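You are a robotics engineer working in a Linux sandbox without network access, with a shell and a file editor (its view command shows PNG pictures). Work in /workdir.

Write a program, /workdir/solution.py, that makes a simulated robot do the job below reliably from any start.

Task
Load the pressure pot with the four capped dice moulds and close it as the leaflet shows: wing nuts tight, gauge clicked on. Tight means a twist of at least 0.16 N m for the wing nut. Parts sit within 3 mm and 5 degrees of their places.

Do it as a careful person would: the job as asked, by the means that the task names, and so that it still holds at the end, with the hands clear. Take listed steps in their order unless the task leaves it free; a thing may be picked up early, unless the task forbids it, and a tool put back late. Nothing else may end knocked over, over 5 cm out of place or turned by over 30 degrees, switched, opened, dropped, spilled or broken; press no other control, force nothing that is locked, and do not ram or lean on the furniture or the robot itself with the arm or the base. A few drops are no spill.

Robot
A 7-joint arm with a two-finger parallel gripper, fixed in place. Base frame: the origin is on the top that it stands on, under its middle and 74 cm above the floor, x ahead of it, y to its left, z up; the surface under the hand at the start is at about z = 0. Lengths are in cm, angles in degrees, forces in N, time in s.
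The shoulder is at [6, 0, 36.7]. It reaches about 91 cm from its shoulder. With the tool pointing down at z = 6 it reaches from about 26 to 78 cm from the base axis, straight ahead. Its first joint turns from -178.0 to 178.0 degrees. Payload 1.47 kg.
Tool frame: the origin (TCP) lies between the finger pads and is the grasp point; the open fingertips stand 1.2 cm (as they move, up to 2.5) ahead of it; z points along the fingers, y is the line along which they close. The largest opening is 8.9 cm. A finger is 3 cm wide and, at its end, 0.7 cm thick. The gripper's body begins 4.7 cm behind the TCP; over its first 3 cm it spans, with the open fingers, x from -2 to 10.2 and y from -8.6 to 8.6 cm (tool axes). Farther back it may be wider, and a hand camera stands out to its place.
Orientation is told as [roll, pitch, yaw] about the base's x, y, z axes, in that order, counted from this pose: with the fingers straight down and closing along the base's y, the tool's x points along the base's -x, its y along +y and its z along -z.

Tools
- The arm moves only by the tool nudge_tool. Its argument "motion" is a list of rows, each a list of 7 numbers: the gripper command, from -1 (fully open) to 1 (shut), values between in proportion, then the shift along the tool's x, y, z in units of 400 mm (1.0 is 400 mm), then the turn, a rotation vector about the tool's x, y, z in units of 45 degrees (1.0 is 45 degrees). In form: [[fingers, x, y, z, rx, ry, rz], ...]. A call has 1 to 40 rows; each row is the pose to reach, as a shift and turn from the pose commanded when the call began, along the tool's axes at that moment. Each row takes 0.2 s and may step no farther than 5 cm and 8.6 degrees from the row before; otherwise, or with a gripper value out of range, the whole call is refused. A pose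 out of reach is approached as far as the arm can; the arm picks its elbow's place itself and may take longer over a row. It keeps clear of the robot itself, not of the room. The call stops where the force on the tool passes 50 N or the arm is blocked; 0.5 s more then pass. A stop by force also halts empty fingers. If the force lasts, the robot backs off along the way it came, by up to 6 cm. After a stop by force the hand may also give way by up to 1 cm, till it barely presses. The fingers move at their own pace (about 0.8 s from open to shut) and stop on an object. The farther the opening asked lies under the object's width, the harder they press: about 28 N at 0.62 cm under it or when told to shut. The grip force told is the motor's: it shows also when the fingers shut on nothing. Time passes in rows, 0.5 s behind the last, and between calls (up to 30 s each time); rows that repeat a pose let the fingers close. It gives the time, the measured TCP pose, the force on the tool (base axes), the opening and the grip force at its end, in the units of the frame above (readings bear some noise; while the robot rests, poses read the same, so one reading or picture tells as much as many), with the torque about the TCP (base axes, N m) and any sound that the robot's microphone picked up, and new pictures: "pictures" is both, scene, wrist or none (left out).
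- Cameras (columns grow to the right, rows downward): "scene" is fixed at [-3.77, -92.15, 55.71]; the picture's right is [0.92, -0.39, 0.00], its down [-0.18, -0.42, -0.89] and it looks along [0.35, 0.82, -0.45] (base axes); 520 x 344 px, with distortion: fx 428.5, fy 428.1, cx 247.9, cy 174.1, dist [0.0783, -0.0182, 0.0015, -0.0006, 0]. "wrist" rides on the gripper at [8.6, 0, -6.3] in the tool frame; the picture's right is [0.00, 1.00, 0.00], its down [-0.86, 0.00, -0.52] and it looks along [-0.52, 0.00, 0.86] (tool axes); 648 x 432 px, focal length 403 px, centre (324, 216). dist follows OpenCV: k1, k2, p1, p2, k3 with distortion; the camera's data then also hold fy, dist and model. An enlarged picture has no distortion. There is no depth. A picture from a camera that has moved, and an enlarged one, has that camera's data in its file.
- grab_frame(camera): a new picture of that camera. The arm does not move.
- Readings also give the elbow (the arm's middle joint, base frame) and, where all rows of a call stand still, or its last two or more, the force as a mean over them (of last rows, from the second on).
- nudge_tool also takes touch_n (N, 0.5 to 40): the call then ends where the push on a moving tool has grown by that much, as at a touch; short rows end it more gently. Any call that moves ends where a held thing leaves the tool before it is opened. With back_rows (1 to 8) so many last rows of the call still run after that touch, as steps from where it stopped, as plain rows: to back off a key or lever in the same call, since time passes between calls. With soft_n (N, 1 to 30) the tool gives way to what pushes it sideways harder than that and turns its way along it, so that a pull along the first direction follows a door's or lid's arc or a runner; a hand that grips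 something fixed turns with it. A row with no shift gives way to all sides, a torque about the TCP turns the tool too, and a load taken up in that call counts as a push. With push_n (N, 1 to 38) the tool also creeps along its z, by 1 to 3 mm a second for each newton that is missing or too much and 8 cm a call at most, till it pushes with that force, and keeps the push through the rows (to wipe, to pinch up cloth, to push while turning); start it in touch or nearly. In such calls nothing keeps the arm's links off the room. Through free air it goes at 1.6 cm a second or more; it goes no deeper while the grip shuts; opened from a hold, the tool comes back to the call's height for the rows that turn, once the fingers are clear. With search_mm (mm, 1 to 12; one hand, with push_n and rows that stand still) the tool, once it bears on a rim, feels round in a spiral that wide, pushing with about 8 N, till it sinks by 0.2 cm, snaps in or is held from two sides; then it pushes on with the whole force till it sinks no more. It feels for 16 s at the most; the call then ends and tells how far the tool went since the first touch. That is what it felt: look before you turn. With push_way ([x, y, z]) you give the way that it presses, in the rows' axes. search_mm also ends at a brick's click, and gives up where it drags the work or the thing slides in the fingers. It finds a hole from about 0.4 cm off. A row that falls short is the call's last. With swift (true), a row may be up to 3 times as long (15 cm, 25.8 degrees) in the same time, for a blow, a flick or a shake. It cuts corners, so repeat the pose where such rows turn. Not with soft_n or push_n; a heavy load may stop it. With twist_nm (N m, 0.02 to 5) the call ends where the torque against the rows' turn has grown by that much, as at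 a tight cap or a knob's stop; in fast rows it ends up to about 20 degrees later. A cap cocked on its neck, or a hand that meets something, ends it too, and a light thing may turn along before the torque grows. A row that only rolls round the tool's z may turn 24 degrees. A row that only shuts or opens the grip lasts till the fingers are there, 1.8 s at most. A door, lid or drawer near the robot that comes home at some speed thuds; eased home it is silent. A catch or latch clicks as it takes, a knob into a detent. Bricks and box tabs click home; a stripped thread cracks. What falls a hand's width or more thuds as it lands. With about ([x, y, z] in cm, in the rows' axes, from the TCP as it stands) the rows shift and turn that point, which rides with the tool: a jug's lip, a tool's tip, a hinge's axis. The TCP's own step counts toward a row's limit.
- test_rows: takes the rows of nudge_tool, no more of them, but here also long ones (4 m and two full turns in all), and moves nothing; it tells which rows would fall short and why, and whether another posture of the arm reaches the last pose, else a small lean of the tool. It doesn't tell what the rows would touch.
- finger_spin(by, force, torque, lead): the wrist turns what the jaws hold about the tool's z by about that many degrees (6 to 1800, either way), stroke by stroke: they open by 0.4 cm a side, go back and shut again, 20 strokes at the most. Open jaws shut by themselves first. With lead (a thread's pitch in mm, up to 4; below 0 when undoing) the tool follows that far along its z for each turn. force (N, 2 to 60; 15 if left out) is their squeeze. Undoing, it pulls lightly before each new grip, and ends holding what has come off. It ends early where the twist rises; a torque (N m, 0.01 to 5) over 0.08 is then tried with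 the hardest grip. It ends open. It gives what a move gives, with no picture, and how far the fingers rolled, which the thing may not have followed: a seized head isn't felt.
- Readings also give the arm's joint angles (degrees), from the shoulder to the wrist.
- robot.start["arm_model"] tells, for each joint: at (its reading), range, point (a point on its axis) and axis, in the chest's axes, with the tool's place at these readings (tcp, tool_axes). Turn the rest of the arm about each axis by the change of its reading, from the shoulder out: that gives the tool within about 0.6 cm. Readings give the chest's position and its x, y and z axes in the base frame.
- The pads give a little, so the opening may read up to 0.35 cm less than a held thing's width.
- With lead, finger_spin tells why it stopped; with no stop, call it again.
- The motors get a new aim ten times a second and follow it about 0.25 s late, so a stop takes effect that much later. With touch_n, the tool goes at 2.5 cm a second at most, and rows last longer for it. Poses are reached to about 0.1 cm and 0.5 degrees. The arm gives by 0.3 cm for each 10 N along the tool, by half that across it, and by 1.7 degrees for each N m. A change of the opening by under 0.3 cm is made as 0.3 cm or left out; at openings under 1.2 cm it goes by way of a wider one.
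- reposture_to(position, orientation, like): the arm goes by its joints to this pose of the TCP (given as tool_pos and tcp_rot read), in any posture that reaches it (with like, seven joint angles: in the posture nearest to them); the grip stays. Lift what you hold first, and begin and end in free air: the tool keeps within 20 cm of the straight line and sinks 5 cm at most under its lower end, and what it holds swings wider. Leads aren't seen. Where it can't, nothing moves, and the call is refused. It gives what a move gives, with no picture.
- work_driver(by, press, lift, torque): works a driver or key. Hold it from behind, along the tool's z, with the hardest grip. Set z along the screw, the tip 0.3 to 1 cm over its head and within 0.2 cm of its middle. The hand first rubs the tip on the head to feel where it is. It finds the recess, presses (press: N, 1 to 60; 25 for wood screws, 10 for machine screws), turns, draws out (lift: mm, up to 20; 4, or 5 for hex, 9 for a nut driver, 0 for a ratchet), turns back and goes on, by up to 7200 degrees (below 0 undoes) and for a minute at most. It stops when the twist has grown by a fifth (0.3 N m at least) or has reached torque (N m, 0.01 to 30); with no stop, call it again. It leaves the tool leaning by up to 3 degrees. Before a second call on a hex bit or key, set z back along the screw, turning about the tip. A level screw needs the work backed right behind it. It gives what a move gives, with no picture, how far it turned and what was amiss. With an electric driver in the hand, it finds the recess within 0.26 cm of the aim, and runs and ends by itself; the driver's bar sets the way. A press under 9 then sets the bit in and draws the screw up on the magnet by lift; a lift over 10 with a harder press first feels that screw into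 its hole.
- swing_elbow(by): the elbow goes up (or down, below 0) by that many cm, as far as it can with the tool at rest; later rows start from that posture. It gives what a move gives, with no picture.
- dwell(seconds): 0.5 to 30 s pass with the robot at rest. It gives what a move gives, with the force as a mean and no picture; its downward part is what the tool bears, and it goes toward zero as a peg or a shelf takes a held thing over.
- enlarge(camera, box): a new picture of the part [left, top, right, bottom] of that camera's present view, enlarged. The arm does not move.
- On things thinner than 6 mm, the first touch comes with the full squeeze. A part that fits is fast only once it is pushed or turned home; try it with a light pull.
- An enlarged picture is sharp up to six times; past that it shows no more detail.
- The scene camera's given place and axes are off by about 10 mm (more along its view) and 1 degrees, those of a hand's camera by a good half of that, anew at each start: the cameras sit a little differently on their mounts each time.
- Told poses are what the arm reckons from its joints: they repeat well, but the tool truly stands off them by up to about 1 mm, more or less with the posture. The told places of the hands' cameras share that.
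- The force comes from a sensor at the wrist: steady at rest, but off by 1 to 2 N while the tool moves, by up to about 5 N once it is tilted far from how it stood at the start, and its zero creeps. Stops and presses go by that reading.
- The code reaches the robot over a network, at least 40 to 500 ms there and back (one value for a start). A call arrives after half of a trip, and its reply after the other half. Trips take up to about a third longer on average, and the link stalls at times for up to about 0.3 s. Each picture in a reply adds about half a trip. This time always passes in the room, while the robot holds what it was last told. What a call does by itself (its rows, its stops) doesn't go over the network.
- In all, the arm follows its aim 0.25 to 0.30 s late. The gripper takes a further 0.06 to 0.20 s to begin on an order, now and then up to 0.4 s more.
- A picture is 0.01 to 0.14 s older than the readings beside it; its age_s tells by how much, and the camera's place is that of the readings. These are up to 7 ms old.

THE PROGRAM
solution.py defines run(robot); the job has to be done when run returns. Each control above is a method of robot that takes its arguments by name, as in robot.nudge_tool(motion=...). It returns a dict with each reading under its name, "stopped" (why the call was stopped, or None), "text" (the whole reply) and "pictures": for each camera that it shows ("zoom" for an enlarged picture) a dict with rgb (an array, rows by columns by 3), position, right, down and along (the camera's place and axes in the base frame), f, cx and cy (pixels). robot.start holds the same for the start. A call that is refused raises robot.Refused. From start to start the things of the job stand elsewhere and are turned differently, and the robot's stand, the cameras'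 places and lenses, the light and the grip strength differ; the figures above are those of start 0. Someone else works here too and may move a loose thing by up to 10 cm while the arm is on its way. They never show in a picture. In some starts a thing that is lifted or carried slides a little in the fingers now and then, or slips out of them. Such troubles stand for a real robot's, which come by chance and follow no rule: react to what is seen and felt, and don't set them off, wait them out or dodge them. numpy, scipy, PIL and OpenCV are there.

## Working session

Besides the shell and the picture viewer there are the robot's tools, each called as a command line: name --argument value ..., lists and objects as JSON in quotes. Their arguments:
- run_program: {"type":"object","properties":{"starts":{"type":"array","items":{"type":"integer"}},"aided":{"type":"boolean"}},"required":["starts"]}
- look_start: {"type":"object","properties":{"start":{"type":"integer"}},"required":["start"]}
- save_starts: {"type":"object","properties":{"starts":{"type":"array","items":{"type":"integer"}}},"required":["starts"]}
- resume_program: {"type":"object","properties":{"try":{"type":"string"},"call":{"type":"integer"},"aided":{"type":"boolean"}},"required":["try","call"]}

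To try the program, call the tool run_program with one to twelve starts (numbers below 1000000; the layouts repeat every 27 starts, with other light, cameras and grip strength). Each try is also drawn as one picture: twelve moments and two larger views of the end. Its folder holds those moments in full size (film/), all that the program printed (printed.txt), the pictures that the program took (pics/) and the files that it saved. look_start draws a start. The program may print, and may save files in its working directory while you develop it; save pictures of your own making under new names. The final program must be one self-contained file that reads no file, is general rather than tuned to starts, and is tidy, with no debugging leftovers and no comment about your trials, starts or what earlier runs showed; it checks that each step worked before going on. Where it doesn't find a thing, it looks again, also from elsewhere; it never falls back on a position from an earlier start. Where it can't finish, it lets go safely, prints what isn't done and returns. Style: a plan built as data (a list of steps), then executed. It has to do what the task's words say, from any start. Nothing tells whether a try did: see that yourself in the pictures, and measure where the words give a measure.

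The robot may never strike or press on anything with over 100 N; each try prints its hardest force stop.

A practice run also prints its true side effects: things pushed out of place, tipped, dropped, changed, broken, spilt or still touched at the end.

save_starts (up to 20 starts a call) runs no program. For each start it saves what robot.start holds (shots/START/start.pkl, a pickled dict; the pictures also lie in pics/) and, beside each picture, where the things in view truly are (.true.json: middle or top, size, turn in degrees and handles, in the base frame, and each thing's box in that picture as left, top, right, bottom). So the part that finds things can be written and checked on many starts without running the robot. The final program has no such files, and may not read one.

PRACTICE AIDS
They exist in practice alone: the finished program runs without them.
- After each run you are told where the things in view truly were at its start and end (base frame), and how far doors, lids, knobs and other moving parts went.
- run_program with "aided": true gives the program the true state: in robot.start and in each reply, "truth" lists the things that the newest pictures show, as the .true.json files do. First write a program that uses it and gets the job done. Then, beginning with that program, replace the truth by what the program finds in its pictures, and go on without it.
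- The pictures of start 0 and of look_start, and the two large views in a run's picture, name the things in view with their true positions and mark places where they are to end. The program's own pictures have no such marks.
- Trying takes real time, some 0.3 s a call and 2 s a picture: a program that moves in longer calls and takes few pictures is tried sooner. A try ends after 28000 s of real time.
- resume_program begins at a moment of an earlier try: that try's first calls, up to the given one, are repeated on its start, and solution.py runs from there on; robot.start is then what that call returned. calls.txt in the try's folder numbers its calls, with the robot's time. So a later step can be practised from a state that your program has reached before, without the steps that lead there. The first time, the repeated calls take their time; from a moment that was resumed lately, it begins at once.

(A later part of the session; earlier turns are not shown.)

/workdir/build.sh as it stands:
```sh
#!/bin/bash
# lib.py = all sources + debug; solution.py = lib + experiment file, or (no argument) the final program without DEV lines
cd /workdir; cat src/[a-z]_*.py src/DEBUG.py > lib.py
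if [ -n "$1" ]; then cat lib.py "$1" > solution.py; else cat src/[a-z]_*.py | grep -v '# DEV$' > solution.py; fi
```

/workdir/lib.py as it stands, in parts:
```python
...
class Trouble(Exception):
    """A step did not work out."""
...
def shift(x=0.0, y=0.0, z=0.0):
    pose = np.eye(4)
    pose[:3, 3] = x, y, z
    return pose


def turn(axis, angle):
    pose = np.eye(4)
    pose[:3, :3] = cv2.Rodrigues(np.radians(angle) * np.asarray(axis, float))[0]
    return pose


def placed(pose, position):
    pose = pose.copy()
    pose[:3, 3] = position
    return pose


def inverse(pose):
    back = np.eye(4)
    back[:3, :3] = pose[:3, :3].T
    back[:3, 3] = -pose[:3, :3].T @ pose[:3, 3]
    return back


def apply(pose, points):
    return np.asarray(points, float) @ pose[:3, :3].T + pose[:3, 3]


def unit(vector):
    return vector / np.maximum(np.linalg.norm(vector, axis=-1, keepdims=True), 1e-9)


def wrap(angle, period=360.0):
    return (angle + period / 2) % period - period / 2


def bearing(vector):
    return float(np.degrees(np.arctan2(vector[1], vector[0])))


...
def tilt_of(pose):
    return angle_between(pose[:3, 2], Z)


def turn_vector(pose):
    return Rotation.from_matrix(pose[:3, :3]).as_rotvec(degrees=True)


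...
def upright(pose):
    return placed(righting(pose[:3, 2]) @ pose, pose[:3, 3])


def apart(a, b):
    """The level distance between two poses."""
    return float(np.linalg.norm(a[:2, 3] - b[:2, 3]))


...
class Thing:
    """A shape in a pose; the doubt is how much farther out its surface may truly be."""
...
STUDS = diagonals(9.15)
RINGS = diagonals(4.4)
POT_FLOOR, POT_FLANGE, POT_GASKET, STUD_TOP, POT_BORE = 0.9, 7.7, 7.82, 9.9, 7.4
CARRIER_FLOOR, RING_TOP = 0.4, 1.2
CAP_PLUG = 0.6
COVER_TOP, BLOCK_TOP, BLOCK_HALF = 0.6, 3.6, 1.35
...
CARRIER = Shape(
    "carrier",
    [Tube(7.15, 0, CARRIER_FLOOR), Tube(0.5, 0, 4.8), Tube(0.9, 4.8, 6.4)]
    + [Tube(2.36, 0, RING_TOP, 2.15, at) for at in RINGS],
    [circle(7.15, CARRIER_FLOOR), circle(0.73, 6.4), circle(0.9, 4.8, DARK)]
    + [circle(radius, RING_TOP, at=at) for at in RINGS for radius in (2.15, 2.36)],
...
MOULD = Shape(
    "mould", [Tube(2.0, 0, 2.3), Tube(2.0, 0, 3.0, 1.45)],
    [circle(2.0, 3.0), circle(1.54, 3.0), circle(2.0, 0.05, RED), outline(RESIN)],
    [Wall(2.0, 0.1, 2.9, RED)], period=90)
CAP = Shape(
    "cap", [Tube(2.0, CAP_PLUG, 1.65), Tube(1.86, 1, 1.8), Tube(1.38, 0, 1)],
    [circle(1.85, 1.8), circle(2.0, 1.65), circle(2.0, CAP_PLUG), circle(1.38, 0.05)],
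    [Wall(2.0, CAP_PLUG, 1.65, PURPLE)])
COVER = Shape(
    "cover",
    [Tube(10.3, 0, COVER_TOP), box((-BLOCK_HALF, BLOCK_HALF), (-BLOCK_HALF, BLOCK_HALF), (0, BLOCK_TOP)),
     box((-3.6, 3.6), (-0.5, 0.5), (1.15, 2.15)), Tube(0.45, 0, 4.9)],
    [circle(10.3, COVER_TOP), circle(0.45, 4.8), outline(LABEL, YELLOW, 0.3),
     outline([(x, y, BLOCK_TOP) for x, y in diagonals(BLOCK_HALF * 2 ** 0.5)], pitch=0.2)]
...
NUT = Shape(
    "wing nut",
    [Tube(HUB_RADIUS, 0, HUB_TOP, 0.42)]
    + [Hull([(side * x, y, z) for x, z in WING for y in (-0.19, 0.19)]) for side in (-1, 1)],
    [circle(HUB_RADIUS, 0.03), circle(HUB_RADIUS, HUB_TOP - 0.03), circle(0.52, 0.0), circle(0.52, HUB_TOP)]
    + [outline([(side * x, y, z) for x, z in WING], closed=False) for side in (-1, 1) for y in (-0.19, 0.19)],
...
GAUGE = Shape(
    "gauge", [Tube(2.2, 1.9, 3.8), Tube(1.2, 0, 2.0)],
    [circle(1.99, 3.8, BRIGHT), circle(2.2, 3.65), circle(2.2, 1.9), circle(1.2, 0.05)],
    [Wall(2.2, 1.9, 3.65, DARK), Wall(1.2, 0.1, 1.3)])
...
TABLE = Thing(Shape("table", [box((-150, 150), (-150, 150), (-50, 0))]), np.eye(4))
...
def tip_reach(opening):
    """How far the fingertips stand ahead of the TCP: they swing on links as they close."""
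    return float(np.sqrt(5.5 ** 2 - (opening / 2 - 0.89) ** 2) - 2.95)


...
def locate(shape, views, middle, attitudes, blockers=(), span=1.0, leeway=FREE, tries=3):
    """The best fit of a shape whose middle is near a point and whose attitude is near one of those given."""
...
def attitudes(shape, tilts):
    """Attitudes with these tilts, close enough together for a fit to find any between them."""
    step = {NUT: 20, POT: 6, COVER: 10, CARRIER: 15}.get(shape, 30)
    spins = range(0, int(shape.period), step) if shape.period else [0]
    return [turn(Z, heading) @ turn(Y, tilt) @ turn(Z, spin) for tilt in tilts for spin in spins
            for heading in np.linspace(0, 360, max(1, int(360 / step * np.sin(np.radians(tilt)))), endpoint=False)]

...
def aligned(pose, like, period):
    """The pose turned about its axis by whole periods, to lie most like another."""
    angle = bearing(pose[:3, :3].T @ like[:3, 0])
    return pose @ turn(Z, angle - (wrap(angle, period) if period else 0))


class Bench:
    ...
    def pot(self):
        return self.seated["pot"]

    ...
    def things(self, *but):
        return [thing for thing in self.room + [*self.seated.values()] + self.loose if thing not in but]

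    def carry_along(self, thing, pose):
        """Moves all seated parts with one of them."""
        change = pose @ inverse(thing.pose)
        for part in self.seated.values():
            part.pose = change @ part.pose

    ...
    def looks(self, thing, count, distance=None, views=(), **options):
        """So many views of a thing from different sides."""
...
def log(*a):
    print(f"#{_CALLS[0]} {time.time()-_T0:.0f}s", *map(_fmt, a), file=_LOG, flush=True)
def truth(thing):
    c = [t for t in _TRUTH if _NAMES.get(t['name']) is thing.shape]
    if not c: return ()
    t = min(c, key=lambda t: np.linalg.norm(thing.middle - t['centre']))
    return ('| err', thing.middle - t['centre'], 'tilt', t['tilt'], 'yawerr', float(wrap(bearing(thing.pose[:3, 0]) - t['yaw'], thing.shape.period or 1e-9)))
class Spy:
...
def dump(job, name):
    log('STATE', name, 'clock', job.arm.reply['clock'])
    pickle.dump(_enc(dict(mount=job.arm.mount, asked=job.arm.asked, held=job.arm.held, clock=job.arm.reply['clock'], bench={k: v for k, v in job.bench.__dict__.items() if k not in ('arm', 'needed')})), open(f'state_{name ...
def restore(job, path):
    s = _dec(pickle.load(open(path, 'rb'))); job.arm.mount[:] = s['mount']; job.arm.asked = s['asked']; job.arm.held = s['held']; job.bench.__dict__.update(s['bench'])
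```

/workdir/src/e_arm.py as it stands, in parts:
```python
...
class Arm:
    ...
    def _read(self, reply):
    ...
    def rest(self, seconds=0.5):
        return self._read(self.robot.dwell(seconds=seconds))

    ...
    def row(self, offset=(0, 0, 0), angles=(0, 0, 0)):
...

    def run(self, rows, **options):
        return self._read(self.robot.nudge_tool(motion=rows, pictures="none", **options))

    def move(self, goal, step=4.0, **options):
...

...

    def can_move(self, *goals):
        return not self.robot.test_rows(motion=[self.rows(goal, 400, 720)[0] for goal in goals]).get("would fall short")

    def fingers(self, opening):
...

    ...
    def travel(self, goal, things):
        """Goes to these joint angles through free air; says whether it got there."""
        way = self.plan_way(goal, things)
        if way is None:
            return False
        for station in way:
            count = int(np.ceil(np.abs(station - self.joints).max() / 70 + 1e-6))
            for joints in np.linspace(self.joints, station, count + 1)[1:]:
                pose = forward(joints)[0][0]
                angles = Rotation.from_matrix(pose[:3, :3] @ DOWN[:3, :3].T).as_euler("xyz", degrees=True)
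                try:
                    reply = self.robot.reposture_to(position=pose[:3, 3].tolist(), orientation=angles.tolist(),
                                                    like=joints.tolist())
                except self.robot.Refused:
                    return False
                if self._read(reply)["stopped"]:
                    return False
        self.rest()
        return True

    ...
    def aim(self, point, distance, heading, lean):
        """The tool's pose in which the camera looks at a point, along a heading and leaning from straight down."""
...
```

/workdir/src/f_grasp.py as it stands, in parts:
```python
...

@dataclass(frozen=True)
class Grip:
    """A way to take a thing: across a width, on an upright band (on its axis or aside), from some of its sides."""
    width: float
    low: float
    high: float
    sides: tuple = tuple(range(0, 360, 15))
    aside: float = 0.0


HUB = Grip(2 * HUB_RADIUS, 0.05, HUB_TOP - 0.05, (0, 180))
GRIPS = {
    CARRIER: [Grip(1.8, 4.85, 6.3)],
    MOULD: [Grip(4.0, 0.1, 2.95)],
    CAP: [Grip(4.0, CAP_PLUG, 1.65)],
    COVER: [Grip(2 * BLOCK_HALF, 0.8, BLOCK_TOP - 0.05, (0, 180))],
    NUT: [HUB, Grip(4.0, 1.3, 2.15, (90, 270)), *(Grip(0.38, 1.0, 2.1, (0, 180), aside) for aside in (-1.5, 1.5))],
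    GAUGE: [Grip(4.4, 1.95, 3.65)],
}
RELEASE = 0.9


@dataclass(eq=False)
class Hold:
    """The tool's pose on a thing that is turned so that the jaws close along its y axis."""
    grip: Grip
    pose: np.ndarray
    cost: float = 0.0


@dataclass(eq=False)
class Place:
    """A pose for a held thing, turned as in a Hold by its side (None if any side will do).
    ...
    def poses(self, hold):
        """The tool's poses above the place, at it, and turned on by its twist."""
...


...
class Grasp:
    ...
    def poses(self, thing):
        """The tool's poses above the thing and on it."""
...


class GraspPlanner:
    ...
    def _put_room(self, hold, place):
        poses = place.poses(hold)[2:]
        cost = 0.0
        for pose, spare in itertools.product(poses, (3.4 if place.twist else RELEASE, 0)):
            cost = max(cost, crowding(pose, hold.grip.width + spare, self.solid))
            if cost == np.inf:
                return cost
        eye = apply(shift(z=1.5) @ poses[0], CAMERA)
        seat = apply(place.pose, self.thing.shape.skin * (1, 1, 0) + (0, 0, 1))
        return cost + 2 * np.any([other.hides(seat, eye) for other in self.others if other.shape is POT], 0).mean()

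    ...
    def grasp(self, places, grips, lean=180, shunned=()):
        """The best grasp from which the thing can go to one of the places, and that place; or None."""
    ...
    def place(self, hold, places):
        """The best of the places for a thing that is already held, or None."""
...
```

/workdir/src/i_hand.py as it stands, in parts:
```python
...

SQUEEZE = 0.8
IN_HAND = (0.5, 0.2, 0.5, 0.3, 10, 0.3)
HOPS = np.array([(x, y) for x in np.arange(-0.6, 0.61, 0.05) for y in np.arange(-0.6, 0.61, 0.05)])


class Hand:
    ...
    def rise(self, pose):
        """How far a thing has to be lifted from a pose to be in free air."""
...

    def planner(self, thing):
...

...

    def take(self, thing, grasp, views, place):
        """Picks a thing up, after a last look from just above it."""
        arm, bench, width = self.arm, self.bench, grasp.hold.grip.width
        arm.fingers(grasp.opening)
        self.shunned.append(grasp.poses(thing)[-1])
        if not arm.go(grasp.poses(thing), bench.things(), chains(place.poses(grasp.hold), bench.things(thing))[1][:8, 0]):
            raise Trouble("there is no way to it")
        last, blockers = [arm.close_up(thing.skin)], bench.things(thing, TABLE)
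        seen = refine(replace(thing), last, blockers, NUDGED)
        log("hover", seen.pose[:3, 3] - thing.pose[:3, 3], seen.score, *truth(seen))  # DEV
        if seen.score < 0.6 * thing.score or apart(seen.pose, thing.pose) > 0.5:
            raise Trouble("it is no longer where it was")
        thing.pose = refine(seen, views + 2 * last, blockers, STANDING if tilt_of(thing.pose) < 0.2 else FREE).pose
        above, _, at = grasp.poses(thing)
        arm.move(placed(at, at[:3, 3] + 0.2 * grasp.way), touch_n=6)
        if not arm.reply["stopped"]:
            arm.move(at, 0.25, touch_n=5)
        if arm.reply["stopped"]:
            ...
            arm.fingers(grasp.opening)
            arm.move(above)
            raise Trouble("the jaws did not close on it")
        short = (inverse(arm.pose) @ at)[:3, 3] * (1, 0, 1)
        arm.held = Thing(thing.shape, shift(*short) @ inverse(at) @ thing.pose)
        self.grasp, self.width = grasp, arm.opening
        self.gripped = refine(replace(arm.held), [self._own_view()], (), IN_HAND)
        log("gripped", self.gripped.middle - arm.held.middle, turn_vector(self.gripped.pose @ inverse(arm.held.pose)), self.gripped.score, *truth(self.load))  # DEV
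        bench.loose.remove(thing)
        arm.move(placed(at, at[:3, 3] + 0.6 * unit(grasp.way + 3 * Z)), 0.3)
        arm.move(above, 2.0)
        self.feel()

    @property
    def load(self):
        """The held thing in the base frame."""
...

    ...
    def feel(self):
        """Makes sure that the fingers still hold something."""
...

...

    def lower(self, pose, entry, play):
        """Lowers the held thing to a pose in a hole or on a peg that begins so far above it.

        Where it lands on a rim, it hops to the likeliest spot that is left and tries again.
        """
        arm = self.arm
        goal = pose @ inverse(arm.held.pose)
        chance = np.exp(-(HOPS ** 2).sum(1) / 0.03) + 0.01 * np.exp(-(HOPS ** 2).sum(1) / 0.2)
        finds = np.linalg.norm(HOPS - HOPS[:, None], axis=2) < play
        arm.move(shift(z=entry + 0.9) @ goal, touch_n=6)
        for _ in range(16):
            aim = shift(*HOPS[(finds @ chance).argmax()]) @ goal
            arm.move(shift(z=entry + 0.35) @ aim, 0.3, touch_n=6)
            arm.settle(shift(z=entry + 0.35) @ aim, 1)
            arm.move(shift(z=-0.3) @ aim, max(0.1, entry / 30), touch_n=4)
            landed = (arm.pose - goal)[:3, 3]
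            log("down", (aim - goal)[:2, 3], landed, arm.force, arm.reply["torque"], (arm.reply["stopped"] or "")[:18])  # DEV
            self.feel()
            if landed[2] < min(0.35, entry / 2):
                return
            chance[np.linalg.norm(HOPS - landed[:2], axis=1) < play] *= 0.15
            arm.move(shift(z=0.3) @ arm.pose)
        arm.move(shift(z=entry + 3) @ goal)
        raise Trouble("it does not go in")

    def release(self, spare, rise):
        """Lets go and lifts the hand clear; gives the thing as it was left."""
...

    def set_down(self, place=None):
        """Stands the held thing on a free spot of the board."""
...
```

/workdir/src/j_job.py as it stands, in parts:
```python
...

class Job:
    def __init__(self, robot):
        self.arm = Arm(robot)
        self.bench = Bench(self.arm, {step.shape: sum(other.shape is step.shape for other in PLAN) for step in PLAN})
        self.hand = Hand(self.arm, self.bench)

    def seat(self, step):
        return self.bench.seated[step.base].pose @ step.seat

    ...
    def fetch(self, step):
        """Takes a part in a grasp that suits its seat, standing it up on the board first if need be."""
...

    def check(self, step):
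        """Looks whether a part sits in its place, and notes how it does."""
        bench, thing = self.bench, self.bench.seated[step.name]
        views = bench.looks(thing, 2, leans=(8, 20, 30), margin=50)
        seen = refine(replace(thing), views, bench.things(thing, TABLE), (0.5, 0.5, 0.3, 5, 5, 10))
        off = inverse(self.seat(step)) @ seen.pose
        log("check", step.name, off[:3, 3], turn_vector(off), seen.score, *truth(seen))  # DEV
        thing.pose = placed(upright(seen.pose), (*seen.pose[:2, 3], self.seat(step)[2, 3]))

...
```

```bash
cd /workdir && python - <<'E'
def sub(f,a,b,c=1):
    s=open(f).read(); assert a in s,(f,a); open(f,'w').write(s.replace(a,b) if c==0 else s.replace(a,b,c))
sub('src/e_arm.py','''    def can_move(self''','''    def roll(self, angle, step, sink=0.0, **options):
        """Turns the tool about its own axis; gives the angle that it went."""
        before, shares = self.pose, np.linspace(0, 1, int(np.ceil(angle / step)) + 1)[1:]
        self.run([self.row(share * sink * Z, share * angle * Z) for share in shares], **options)
        return wrap(bearing((inverse(before) @ self.pose)[:3, 0]) - 90) + 90

    def twist(self):
        """The torque that resists a turn about the tool's axis."""
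        return -float(self.pose[:3, 2] @ self.reply["torque"])

    def can_move(self''')
sub('src/e_arm.py','''                except self.robot.Refused:
''','''                except self.robot.Refused:
                    log("   from", self.joints.round(), self.pose[:3, 3], "to", joints.round(), pose[:3, 3])  # DEV
''')
sub('src/e_arm.py','''        return self._read(self.robot.nudge_tool(motion=rows, pictures="none", **options))
''','''        return self._read(self.robot.nudge_tool(motion=rows, pictures="none", **options))
''')
s=open('src/i_hand.py').read()
s=s.replace('''    def take(self, thing, grasp, views, place):
        """Picks a thing up, after a last look from just above it."""''','''    def grip(self, thing, grasp, views, place):
        """Takes hold of a thing, after a last look from just above it."""''')
s=s.replace('''        bench.loose.remove(thing)
        arm.move(placed(at, at[:3, 3] + 0.6 * unit(grasp.way + 3 * Z)), 0.3)
        arm.move(above, 2.0)
        self.feel()
''','''
    def take(self, thing, grasp, views, place):
        """Picks a loose thing up."""
        self.grip(thing, grasp, views, place)
        self.bench.loose.remove(thing)
        above, _, at = grasp.poses(thing)
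        self.arm.move(shift(*0.6 * unit(grasp.way + 3 * Z)) @ at, 0.3)
        self.arm.move(above, 2.0)
        self.feel()
''')
s=s.replace('def lower(self, pose, entry, play):','def lower(self, pose, entry, play, force):').replace('max(0.1, entry / 30), touch_n=4)','max(0.1, entry / 30), touch_n=force)')
s+='''
    def is_fast(self):
        """Tries with a light pull whether the held thing is caught."""
        arm, pose = self.arm, self.arm.pose
        arm.rest()
        arm.move(shift(z=0.7) @ pose, 0.07, touch_n=7)
        caught = bool(arm.reply["stopped"])
        log("pull", caught, (arm.pose - pose)[:3, 3], arm.force)  # DEV
        arm.move(pose, 0.2, touch_n=10)
        return caught

    def _regrip(self, pose):
        """Opens clear of the wings, turns back to a pose and shuts again."""
        arm = self.arm
        angle = wrap(bearing((inverse(pose) @ arm.pose)[:3, 0]) - 90) + 90
        changes = [inverse(arm.pose) @ pose @ turn(Z, left) for left in np.linspace(angle, 0, 10)]
        arm.asked = HUB.width + WING_ROOM
        rows = [arm.row()] * 2 + [arm.row(change[:3, 3], turn_vector(change)) for change in changes + changes[-1:]]
        arm.asked = HUB.width - SQUEEZE
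        arm.run(rows + [arm.row(changes[-1][:3, 3], turn_vector(changes[-1]))] * 3)
        if arm.reply["stopped"] or abs(arm.opening - self.width) > 0.4:
            raise Trouble("the jaws did not close on the nut")

    def _tighten(self, room, zero):
        """Turns on slowly, by no more than the room that is left; says whether the nut has become tight."""
        arm = self.arm
        room -= arm.roll(min(room, 40), 2, twist_nm=0.15) if room > 2 else 0
        for _ in range(8 * bool(arm.reply["stopped"] or arm.twist() - zero > 0.1)):
            arm.roll(2.5, 1.25)
            log("  creep", arm.twist() - zero, arm.opening, bearing(arm.pose[:3, 0]))  # DEV
            if arm.twist() - zero > TIGHT:
                return True
        return False

    def screw(self, height):
        """Screws the held nut down from so high over its seat, half a turn at a time, till it is tight."""
        arm = self.arm
        start, lowest, caught = arm.pose, arm.pose[2, 3] - height, False
        zero, still = arm.twist(), arm.force
        for stroke in range(26):
            options = {} if caught else {"push_n": 5}
            turned = arm.roll(180, 22.5, caught * PITCH_HALF, twist_nm=0.12, **options)
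            log("stroke", stroke, turned, (arm.pose - start)[:3, 3], arm.force - still, arm.twist() - zero, arm.opening)  # DEV
            if arm.reply["stopped"] or arm.twist() - zero > 0.1:
                if self._tighten(180 - turned, zero):
                    return
                left = 180 - wrap(bearing((inverse(start) @ arm.pose)[:3, 0]) - 90) - 90
                if left > 10:
                    arm.roll(left, 6, twist_nm=TIGHT)
            aside = 0.01 * (arm.force - still)[:2].clip(-8, 8)
            caught = caught or stroke % 2 and self.is_fast()
            start = placed(start, (*start[:2, 3] + aside, max(lowest, start[2, 3] - PITCH_HALF * bool(caught))))
            self._regrip(start)
        raise Trouble("the nut does not get tight")

    def click(self):
        """Pushes the held thing home; says whether it has snapped in."""
        arm, pose = self.arm, self.arm.pose
        arm.move(shift(z=-1.1) @ pose, 0.1, touch_n=26)
        log("click", arm.force, (arm.pose - pose)[:3, 3], arm.reply.get("heard"), arm.reply["stopped"])  # DEV
        arm.move(shift(z=0.03 * max(arm.force[2], 0)) @ arm.pose, 0.3)
        return self.is_fast()

    def press(self, thing):
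        """Presses on top of a thing with the shut fingers, from just above it."""
        arm, pose = self.arm, self.arm.pose
        arm.fingers(0)
        top = placed(pose, apply(thing.pose, (0, 0, thing.shape.height + tip_reach(0))))
        arm.move(shift(z=0.8) @ top, touch_n=6)
        arm.move(shift(z=-1.3) @ top, 0.1, touch_n=28)
        log("press", arm.force, (arm.pose - top)[:3, 3], arm.reply.get("heard"), arm.reply["stopped"])  # DEV
        arm.move(pose)
'''
s=s.replace('SQUEEZE = 0.8\n','SQUEEZE = 0.8\nPITCH_HALF = 0.06\nTIGHT = 0.28\n')
open('src/i_hand.py','w').write(s)
sub('src/f_grasp.py','RELEASE = 0.9','RELEASE, WING_ROOM = 0.9, 3.4')
sub('src/f_grasp.py','(3.4 if place.twist','(WING_ROOM if place.twist')
s=open('src/j_job.py').read()
i=s.index('@dataclass'); j=s.index('class Job')
s=s[:i]+'''@dataclass
class Step:
    """A part to fit: what it goes on and its pose there.

    It meets that part at the entry's height over its seat, with some play, and slides on under some force.
    A part that has to be fixed then rests short of its seat, by its travel.
    """
    name: str
    shape: Shape
    base: str
    seat: np.ndarray
    entry: float
    play: float = 0.14
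    force: float = 5.0
    fixing: str = None
    travel: float = 0.0


COVER_LEVEL = POT_GASKET + COVER_TOP
PLAN = [
    Step("carrier", CARRIER, "pot", shift(z=POT_FLOOR), POT_GASKET - POT_FLOOR, play=0.25),
    *(Step(f"mould {k}", MOULD, "carrier", shift(*at, CARRIER_FLOOR), RING_TOP - CARRIER_FLOOR)
      for k, at in enumerate(RINGS, 1)),
    *(Step(f"cap {k}", CAP, f"mould {k}", shift(z=MOULD.height - CAP_PLUG), CAP_PLUG) for k in range(1, 5)),
    Step("cover", COVER, "pot", shift(z=POT_GASKET), STUD_TOP - POT_GASKET, play=0.11, force=7),
    *(Step(f"wing nut {k}", NUT, "pot", shift(*STUDS[stud], COVER_LEVEL), STUD_TOP - COVER_LEVEL, fixing="screw", travel=0.75)
      for k, stud in enumerate((0, 2, 1, 3), 1)),
    Step("gauge", GAUGE, "cover", shift(z=BLOCK_TOP), 1.3, force=9, fixing="click", travel=0.1),
]


'''+s[j:]
i=s.index('    def check(self')
s=s[:i]+'''    def see(self, step):
        """Looks at a fitted part and notes its pose; gives the views. One that is not on its seat is loose again."""
        bench, thing, seat = self.bench, self.bench.seated[step.name], self.seat(step)
        views = bench.looks(thing, 2, leans=(8, 20, 30), margin=2.5)
        spins = [thing.pose @ spin for spin in attitudes(step.shape, (0,))] if step.fixing else [thing.pose]
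        seen = locate(step.shape, views, thing.middle, spins, bench.things(thing, TABLE), 0.5, (0.3, 0.3, 0.5, 4, 4, 20))
        off = inverse(seat) @ seen.pose
        log("check", step.name, off[:3, 3], turn_vector(off), seen.score, *truth(seen))  # DEV
        turned = not step.fixing and step.shape.period and abs(wrap(bearing(off[:3, 0]), step.shape.period)) > 4
        if seen.score < 0.3 or turned or apart(seen.pose, seat) > 0.5 or tilt_of(off) > 5 or off[2, 3] > step.travel + 0.3:
            bench.loose.insert(0, replace(bench.seated.pop(step.name), doubt=0.3))
            raise Trouble("it does not sit in its place")
        thing.pose, thing.score = placed(upright(seen.pose), (*seen.pose[:2, 3], seat[2, 3] + off[2, 3] * bool(step.fixing))), seen.score
        return views

    def put(self, step):
        """Brings a part onto its seat and keeps hold of it."""
        pose = self.aim(step, self.fetch(step))
        self.hand.lower(shift(z=step.travel) @ pose, step.entry - step.travel, step.play, step.force)
        self.bench.seated[step.name] = Thing(step.shape, pose)

    def hold_again(self, step):
        """Takes hold of a part that is on its seat but not fixed yet."""
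        views, thing = self.see(step), self.bench.seated[step.name]
        places = [Place(thing.pose @ turn(Z, side), 5.0, side, 180 * (step.fixing == "screw")) for side in GRIPS[step.shape][0].sides]
        choice = self.hand.planner(thing).grasp(places, GRIPS[step.shape][:1], 1)
        if not choice:
            raise Trouble("there is no way to grasp it")
        self.hand.grip(thing, choice[0], views, choice[1])

    def fit(self, step):
        hand = self.hand
        if step.name not in self.bench.seated:
            self.put(step)
        elif step.fixing:
            self.hold_again(step)
        thing, seat, fixed = self.bench.seated[step.name], self.seat(step), True
        try:
            if step.fixing == "screw":
                hand.screw(hand.load.pose[2, 3] - seat[2, 3])
            elif step.fixing == "click":
                fixed = hand.click()
        finally:
            if self.arm.held:
                left = hand.release(WING_ROOM if step.fixing else RELEASE, hand.rise(seat))
                thing.pose = placed(aligned(left.pose, seat, step.shape.period), (*left.pose[:2, 3], seat[2, 3]))
        if not fixed:
            hand.press(thing)
            raise Trouble("it has not snapped in")
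        self.see(step)
        if thing.pose[2, 3] > seat[2, 3] + 0.35:
            raise Trouble("it is not home")

    def do(self, step):
        """Carries out a step, and begins it anew after any trouble."""
        self.hand.shunned = []
        for _ in range(8):
            try:
                if self.arm.held:
                    self.hand.set_down()
                return self.fit(step)
            except Trouble as trouble:
                print(f"{step.name}: {trouble}")
                log("TROUBLE", step.name, trouble)  # DEV
        raise Trouble(f"the {step.name} could not be fitted")
'''
open('src/j_job.py','w').write(s)
E
cat > x1.py <<'E'

def run(robot):
    job = Job(Spy(robot)); arm, hand, bench = job.arm, job.hand, job.bench
    restore(job, '/workdir/runs/016_start0/state_cover.pkl')
    bench.carry_along(bench.pot, placed(upright(bench.pot.pose), (*bench.pot.pose[:2, 3], 1.0)))
    for step in PLAN[10:]:
        log('=====', step.name)
        job.do(step)
        dump(job, step.name)
    for step in PLAN[10:12]:
        job.hold_again(step); z = arm.twist()
        for k in range(14):
            arm.roll(4, 2); log('again', arm.twist() - z, arm.opening, bearing(arm.pose[:3, 0]))
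        hand.release(WING_ROOM, 5); job.see(step)
E
./build.sh x1.py
```

```text
(no output)
```

resume_program --try "016_start0" --call 619 --aided true

```text
start 0: the program crashed; ended at 1785 s after 336 calls; force stops 0; side effects: pot nut1 is still touched; picture: runs/019_start0/film.png
truly, at the start (base frame, cm): mould carrier middle [22.5, 21.0, 4.2], turned -90.0 degrees; dice mould middle [18.5, 39.5, 2.5], turned 90.0 degrees; mould cap middle [37.5, 39.5, 1.9], turned 90.0 degrees; dice mould middle [18.5, 32.1, 2.5], turned 90.0 degrees; mould cap middle [33.7, 46.9, 0.9], turned 66.0 degrees; dice mould middle [26.0, 39.5, 2.5], turned 90.0 degrees; mould cap middle [44.7, 34.1, 1.9], turned -40.0 degrees; dice mould middle [28.2, 33.4, 2.5], turned 135.0 degrees; mould cap middle [41.1, 2.6, 1.9], turned -138.0 degrees; pot cover middle [42.8, -37.9, 3.5], turned 91.0 degrees; wing nut middle [9.1, -14.2, 1.1], turned 66.0 degrees; wing nut middle [24.7, -34.6, 2.1], turned -49.0 degrees; wing nut middle [8.3, -26.2, 1.1], turned 103.0 degrees; wing nut middle [20.4, -42.9, 2.1], turned -58.0 degrees; pressure gauge middle [33.6, -17.0, 2.9], turned 106.0 degrees; pressure pot middle [26.5, 0.0, 6.0], turned -90.0 degrees
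truly, at the end (base frame, cm): pot cover middle [26.5, 0.2, 11.3], turned -90.0 degrees; wing nut middle [9.1, -14.2, 1.1], turned 66.0 degrees; wing nut middle [42.5, 43.7, 30.9], turned 15.0 degrees; wing nut middle [8.3, -26.2, 1.1], turned 103.0 degrees; wing nut middle [32.9, -6.3, 10.5], turned -159.0 degrees; pressure gauge middle [33.6, -17.0, 2.9], turned 106.0 degrees; teal t-shirt middle [30.7, 66.8, 4.6], its own corners (two of the hem, then the upper outer ends) [[31.2, 69.6, 4.6], [21.4, 65.8, 0.1], [29.0, 69.4, 0.1], [38.0, 54.9, 0.1]], the middle of its top edge [29.5, 63.9, 0.7], 12% lying open
wing nut 2: there is no way to its place
wing nut 2: there is no way to its place
wing nut 2: there is no way to its place
wing nut 2: there is no way to its place
wing nut 2: there is no way to its place
wing nut 2: there is no way to its place
wing nut 2: there is no way to its place
wing nut 2: there is no way to its place
Traceback (most recent call last):
  File "solution.py", line 1861, in run
    job.do(step)
    ~~~~~~^^^^^^
  File "solution.py", line 1797, in do
    raise Trouble(f"the {step.name} could not be fitted")
<run_path>.Trouble: the wing nut 2 could not be fitted
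```

```bash
cd /workdir; cut -c1-170 $(ls -d runs/* | tail -1)/log.txt | grep -v 'stroke [3-9] '
```

```text
#2 2s ===== wing nut 1
#11 17s   fits [0.58, 0.52] [0.56] [3, 10]
#11 17s inspect wing nut 2 [20.40 -42.90 2.10] tilt 0.00 score 0.56 | err [0.00 0.00 0.00] tilt 0 yawerr 0.44
#18 28s hover [-0.02 -0.00 0.00] 0.70 | err [-0.02 -0.00 0.00] tilt 0 yawerr 0.58
#21 32s grip 1.68 18.60 [0.60 0.10 0.10] [-0.03 0.00 0.01]
#22 33s gripped [-0.03 -0.08 -0.08] [-0.03 2.55 0.15] 0.73 | err [-0.01 -0.01 0.00] tilt 0 yawerr 0.80
#31 48s in hand [-0.05 0.04 -0.01] [-0.05 0.17 0.08] 0.78 | err [-0.03 0.04 -0.06] tilt 0 yawerr 1.10
#32 49s anchor [-0.03 0.02 -0.00] 0.78 | err [-0.07 0.14 -0.03] tilt 0 yawerr 0.03
#32 49s base 0.52 | err [-0.18 0.08 -0.05] tilt 0 yawerr 0.16
#36 57s down [0.00 0.00] [0.01 0.01 0.01] [0.30 -1.90 1.80] [0.08, 0.12, 0.04] stopped in row 13:
#37 62s stroke 0 180.20 [0.00 -0.05 -0.09] [-0.60 -3.20 1.50] 0.02 1.68
#39 71s stroke 1 180.10 [0.01 -0.06 -0.26] [-0.80 -2.60 2.00] 0.03 1.68
#41 76s pull True [0.00 0.01 0.00] [-0.10 -3.30 1.20]
#44 86s stroke 2 180.40 [0.03 -0.07 -0.03] [0.20 -3.20 -1.80] -0.00 1.68
#60 170s stroke 10 180.50 [0.46 -0.01 -0.04] [6.90 -6.20 -1.60] 0.02 1.60
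#62 187s stroke 11 180.19 [0.17 0.08 0.18] [7.60 -3.90 -1.70] -0.00 1.60
#64 200s STOPPED nudge_tool stopped in row 5: the torque grew by the amount asked; the commanded pose is now the measured one
#64 200s stroke 12 92.70 [0.04 0.07 -0.02] [-0.40 0.50 -1.20] -0.08 1.60
#65 202s STOPPED nudge_tool stopped in row 3: the torque grew by the amount asked; the commanded pose is now the measured one
#66 205s   creep 0.17 1.60 8.80
#67 208s   creep 0.18 1.60 6.70
#68 211s   creep 0.15 1.60 4.10
#69 214s   creep 0.22 1.60 1.70
#70 216s   creep 0.28 1.60 -0.70
#81 230s check wing nut 1 [-0.11 0.05 -0.03] [-2.58 1.39 110.07] 0.63 | err [0.00 0.06 -0.02] tilt 0 yawerr -0.75
#81 230s STATE wing nut 1 clock 1333.00
#81 230s ===== wing nut 2
#88 244s   fits [0.48, 0.52] [0.64] [1, 177]
#88 244s inspect wing nut 2 [24.68 -34.55 2.10] tilt 0.00 score 0.64 | err [-0.02 0.05 -0.00] tilt 0 yawerr -1.09
#95 258s hover [-0.00 -0.07 0.00] 0.76 | err [-0.02 -0.03 -0.00] tilt 0 yawerr -0.41
#101 264s grip 1.68 20.40 [0.90 -0.50 0.00] [-0.06 -0.01 -0.02]
#102 265s gripped [-0.03 -0.06 -0.06] [0.01 2.48 -0.04] 0.80 | err [-0.02 0.00 0.00] tilt 0 yawerr -0.60
#106 273s REFUSED reposture_to it found no way there; nothing moved
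#106 273s    from [-35.00 8.00 2.00 139.00 -142.00 -40.00 -29.00] [36.55 -3.77 19.53] to [-39.00 -27.00 48.00 165.00 -148.00 -39.00 -6.00] [19.84 6.53 17.22]
#112 289s SHORT row 8 (row 8: the arm would meet the robot's body; short by 0.0 cm and 166.0 degrees; another posture of the arm reaches the last pose)
#112 289s TROUBLE wing nut 2 there is no way to its place
#115 294s REFUSED reposture_to it found no way there; nothing moved
#115 294s    from [88.00 55.00 -105.00 145.00 -122.00 -70.00 15.00] [31.73 5.45 21.98] to [66.00 15.00 -68.00 152.00 -70.00 -12.00 -16.00] [47.29 6.05 15.29]
#118 300s REFUSED reposture_to it found no way there; nothing moved
#118 300s    from [61.00 -9.00 -23.00 161.00 -44.00 -41.00 26.00] [31.08 39.20 35.45] to [35.00 9.00 -14.00 157.00 9.00 14.00 -33.00] [37.41 10.61 8.80]
#119 302s REFUSED reposture_to it found no way there; nothing moved
#119 302s    from [61.00 -9.00 -23.00 161.00 -44.00 -41.00 26.00] [31.08 39.20 35.45] to [-8.00 10.00 23.00 157.00 -16.00 15.00 -15.00] [37.41 10.61 8.80]
#121 306s REFUSED reposture_to it found no way there; nothing moved
#121 306s    from [56.00 2.00 -24.00 158.00 -8.00 -13.00 -10.00] [43.32 24.60 19.67] to [60.00 12.00 -36.00 156.00 26.00 16.00 -45.00] [37.41 10.61 8.80]
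#121 306s TROUBLE wing nut 2 there is no way to its place
#122 308s REFUSED reposture_to it found no way there; nothing moved
#122 308s    from [56.00 2.00 -24.00 158.00 -8.00 -13.00 -10.00] [43.32 24.60 19.67] to [20.00 19.00 12.00 144.00 -29.00 12.00 -61.00] [40.54 24.34 8.88]
#123 310s REFUSED reposture_to it found no way there; nothing moved
#123 310s    from [56.00 2.00 -24.00 158.00 -8.00 -13.00 -10.00] [43.32 24.60 19.67] to [30.00 14.00 2.00 145.00 -18.00 7.00 -68.00] [43.42 24.82 12.37]
#124 312s REFUSED reposture_to it found no way there; nothing moved
#124 312s    from [56.00 2.00 -24.00 158.00 -8.00 -13.00 -10.00] [43.32 24.60 19.67] to [41.00 13.00 -9.00 145.00 -7.00 6.00 -76.00] [44.64 24.66 13.85]
#130 324s in hand [-0.02 -0.01 0.07] [-0.05 -0.32 -0.05] 0.77 | err [-0.01 0.03 0.03] tilt 0 yawerr -0.10
#144 351s   fits [0.64, 0.58] [0.6] [1, 2]
#144 351s inspect wing nut 2 [43.43 25.62 2.10] tilt 0.00 score 0.60 | err [-0.07 0.02 0.00] tilt 0 yawerr -1.33
#151 365s hover [0.07 -0.06 -0.00] 0.78 | err [0.01 -0.04 0.00] tilt 0 yawerr -0.54
#157 373s grip 1.68 22.50 [0.30 -0.60 0.00] [0.06 0.02 -0.06]
#158 374s gripped [-0.01 -0.07 -0.07] [0.01 2.01 0.01] 0.81 | err [-0.01 -0.05 0.00] tilt 0 yawerr 0.50
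#161 380s REFUSED reposture_to it found no way there; nothing moved
#161 380s    from [-20.00 38.00 52.00 128.00 -53.00 38.00 -109.00] [43.45 25.48 8.82] to [-34.00 2.00 58.00 165.00 -91.00 -1.00 -69.00] [27.21 18.82 10.78]
#163 385s REFUSED reposture_to it found no way there; nothing moved
#163 385s    from [44.00 19.00 17.00 100.00 -67.00 4.00 -76.00] [37.10 64.25 44.21] to [111.00 -1.00 -21.00 72.00 -79.00 -31.00 -43.00] [-12.40 49.94 93.37]
#163 385s TROUBLE wing nut 2 there is no way to its place
#167 391s in hand [-0.05 0.02 0.09] [-0.04 -0.25 -0.01] 0.79 | err [0.04 -0.00 0.07] tilt 0 yawerr 0.10
#178 414s   fits [0.66, 0.61] [0.62] [1, 3]
#178 414s inspect wing nut 2 [37.40 39.17 2.10] tilt 0.00 score 0.62 | err [-0.00 -0.03 -0.00] tilt 0 yawerr -1.01
#183 425s hover [0.03 -0.04 -0.00] 0.78 | err [0.03 -0.07 -0.00] tilt 0 yawerr -0.29
#186 431s grip 1.68 18.60 [0.50 -0.40 0.20] [0.05 0.02 -0.01]
#187 432s gripped [-0.06 -0.07 -0.08] [-0.03 2.08 0.06] 0.80 | err [0.02 0.01 0.00] tilt 0 yawerr -0.20
#190 437s REFUSED reposture_to it found no way there; nothing moved
#190 437s    from [7.00 41.00 45.00 118.00 -46.00 40.00 -97.00] [37.37 39.04 8.85] to [-16.00 7.00 46.00 141.00 -97.00 0.00 -52.00] [41.63 30.71 20.94]
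#193 445s REFUSED reposture_to it found no way there; nothing moved
#193 445s    from [71.00 20.00 -53.00 149.00 -61.00 -11.00 -100.00] [44.96 18.25 12.65] to [100.00 53.00 -109.00 149.00 -125.00 -68.00 -54.00] [29.01 8.16 22.00]
#193 445s TROUBLE wing nut 2 there is no way to its place
#198 453s in hand [-0.04 0.01 0.06] [-0.08 0.13 -0.01] 0.80 | err [-0.03 -0.03 0.00] tilt 0 yawerr -0.10
#209 470s   fits [0.67] [0.65] [2]
#209 470s inspect wing nut 2 [43.36 18.15 2.10] tilt 0.00 score 0.65 | err [-0.04 -0.05 0.00] tilt 0 yawerr -0.16
#214 478s hover [0.10 -0.01 -0.00] 0.76 | err [0.06 -0.06 0.00] tilt 0 yawerr -0.13
#218 483s grip 1.68 21.40 [1.00 -0.40 -0.10] [-0.02 0.01 -0.03]
#219 484s gripped [-0.03 -0.03 -0.07] [-0.04 1.94 0.03] 0.81 | err [0.03 -0.07 0.00] tilt 0 yawerr -0.10
#223 491s REFUSED reposture_to it found no way there; nothing moved
#223 491s    from [-21.00 17.00 56.00 152.00 -114.00 3.00 -73.00] [27.72 28.85 12.32] to [-39.00 -27.00 48.00 165.00 -148.00 -39.00 -6.00] [19.84 6.53 17.22]
#224 493s REFUSED reposture_to it found no way there; nothing moved
#224 493s    from [-21.00 17.00 56.00 152.00 -114.00 3.00 -73.00] [27.72 28.85 12.32] to [-43.00 -11.00 74.00 134.00 -125.00 -33.00 -50.00] [32.70 32.99 27.56]
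#224 493s TROUBLE wing nut 2 there is no way to its place
#228 499s in hand [-0.05 -0.01 0.04] [-0.07 -0.42 -0.04] 0.78 | err [0.02 -0.01 0.01] tilt 0 yawerr 0.00
#239 514s   fits [0.68] [0.62] [2]
#239 514s inspect wing nut 2 [28.43 30.14 2.10] tilt 0.00 score 0.62 | err [0.03 -0.06 -0.00] tilt 0 yawerr 0.42
#244 522s hover [-0.01 -0.03 -0.00] 0.78 | err [0.03 -0.10 -0.00] tilt 0 yawerr 0.10
#250 529s grip 1.68 22.60 [0.70 -0.70 -0.20] [0.05 0.00 0.00]
#251 530s gripped [-0.00 -0.09 -0.10] [0.01 2.07 -0.05] 0.81 | err [0.03 0.02 -0.00] tilt 0 yawerr 0.10
#255 539s REFUSED reposture_to it found no way there; nothing moved
#255 539s    from [-28.00 5.00 55.00 154.00 -105.00 -1.00 -45.00] [33.19 24.34 14.56] to [-39.00 -27.00 48.00 165.00 -148.00 -39.00 -6.00] [19.84 6.53 17.22]
#261 553s SHORT row 8 (row 8: the arm would meet the robot's body; short by 0.0 cm and 167.0 degrees; another posture of the arm reaches the last pose)
#261 553s TROUBLE wing nut 2 there is no way to its place
#264 558s REFUSED reposture_to it found no way there; nothing moved
#264 558s    from [90.00 51.00 -105.00 144.00 -124.00 -67.00 18.00] [31.80 5.58 22.02] to [66.00 13.00 -67.00 151.00 -71.00 -11.00 -15.00] [47.55 6.84 15.93]
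#265 560s REFUSED reposture_to it found no way there; nothing moved
#265 560s    from [90.00 51.00 -105.00 144.00 -124.00 -67.00 18.00] [31.80 5.58 22.02] to [49.00 18.00 -41.00 151.00 -61.00 -12.00 -25.00] [45.28 12.13 11.14]
#272 571s in hand [-0.03 0.01 0.08] [-0.01 -0.49 -0.17] 0.76 | err [-0.07 -0.07 -0.02] tilt 0 yawerr 0.00
#283 587s   fits [0.68] [0.68] [0]
#283 587s inspect wing nut 2 [37.43 10.74 2.10] tilt 0.00 score 0.68 | err [-0.07 0.04 -0.00] tilt 0 yawerr 0.20
#289 598s hover [-0.03 -0.04 0.00] 0.70 | err [-0.10 -0.01 -0.00] tilt 0 yawerr 0.30
#295 605s grip 1.68 21.50 [0.50 -0.60 -0.20] [-0.01 -0.04 -0.00]
#296 606s gripped [0.01 -0.05 -0.08] [0.01 2.34 0.01] 0.79 | err [-0.06 -0.01 0.00] tilt 0 yawerr 0.20
#299 612s REFUSED reposture_to it found no way there; nothing moved
#299 612s    from [-57.00 27.00 65.00 152.00 -59.00 28.00 16.00] [37.35 10.72 8.90] to [-48.00 -0.00 56.00 158.00 -104.00 -6.00 5.00] [36.03 14.04 14.02]
#302 619s REFUSED reposture_to it found no way there; nothing moved
#302 619s    from [4.00 -8.00 25.00 146.00 -105.00 -3.00 18.00] [40.75 28.13 25.49] to [15.00 -19.00 -23.00 145.00 -101.00 -40.00 12.00] [45.18 15.76 42.17]
#302 619s TROUBLE wing nut 2 there is no way to its place
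#303 622s REFUSED reposture_to it found no way there; nothing moved
#303 622s    from [4.00 -8.00 25.00 146.00 -105.00 -3.00 18.00] [40.75 28.13 25.49] to [-3.00 14.00 36.00 137.00 -76.00 17.00 -45.00] [46.12 28.53 17.57]
#304 624s REFUSED reposture_to it found no way there; nothing moved
#304 624s    from [4.00 -8.00 25.00 146.00 -105.00 -3.00 18.00] [40.75 28.13 25.49] to [61.00 50.00 -36.00 94.00 -143.00 -48.00 9.00] [41.91 28.61 8.95]
#310 634s in hand [-0.04 -0.00 0.05] [-0.05 0.39 0.02] 0.75 | err [0.01 0.03 -0.02] tilt 0 yawerr -0.20
#321 652s   fits [0.68] [0.65] [2]
#321 652s inspect wing nut 2 [41.76 28.65 2.10] tilt 0.00 score 0.65 | err [-0.04 -0.05 -0.00] tilt 0 yawerr 0.22
#326 659s hover [0.04 -0.03 -0.00] 0.76 | err [-0.00 -0.08 -0.00] tilt 0 yawerr 0.02
#330 664s grip 1.68 22.70 [0.60 -0.50 -0.10] [-0.01 -0.01 0.03]
#331 665s gripped [-0.01 -0.05 -0.08] [-0.01 2.14 -0.11] 0.77 | err [-0.02 -0.06 -0.00] tilt 0 yawerr -0.30
#334 671s REFUSED reposture_to it found no way there; nothing moved
#334 671s    from [-9.00 35.00 46.00 128.00 -46.00 35.00 -109.00] [41.73 28.68 8.78] to [-24.00 4.00 47.00 146.00 -97.00 -2.00 -57.00] [41.84 24.92 19.32]
#336 675s REFUSED reposture_to it found no way there; nothing moved
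#336 675s    from [31.00 0.00 18.00 132.00 -61.00 13.00 -94.00] [41.55 43.06 32.16] to [80.00 17.00 -42.00 127.00 -80.00 -26.00 -72.00] [37.72 46.90 27.90]
#336 675s TROUBLE wing nut 2 there is no way to its place
```

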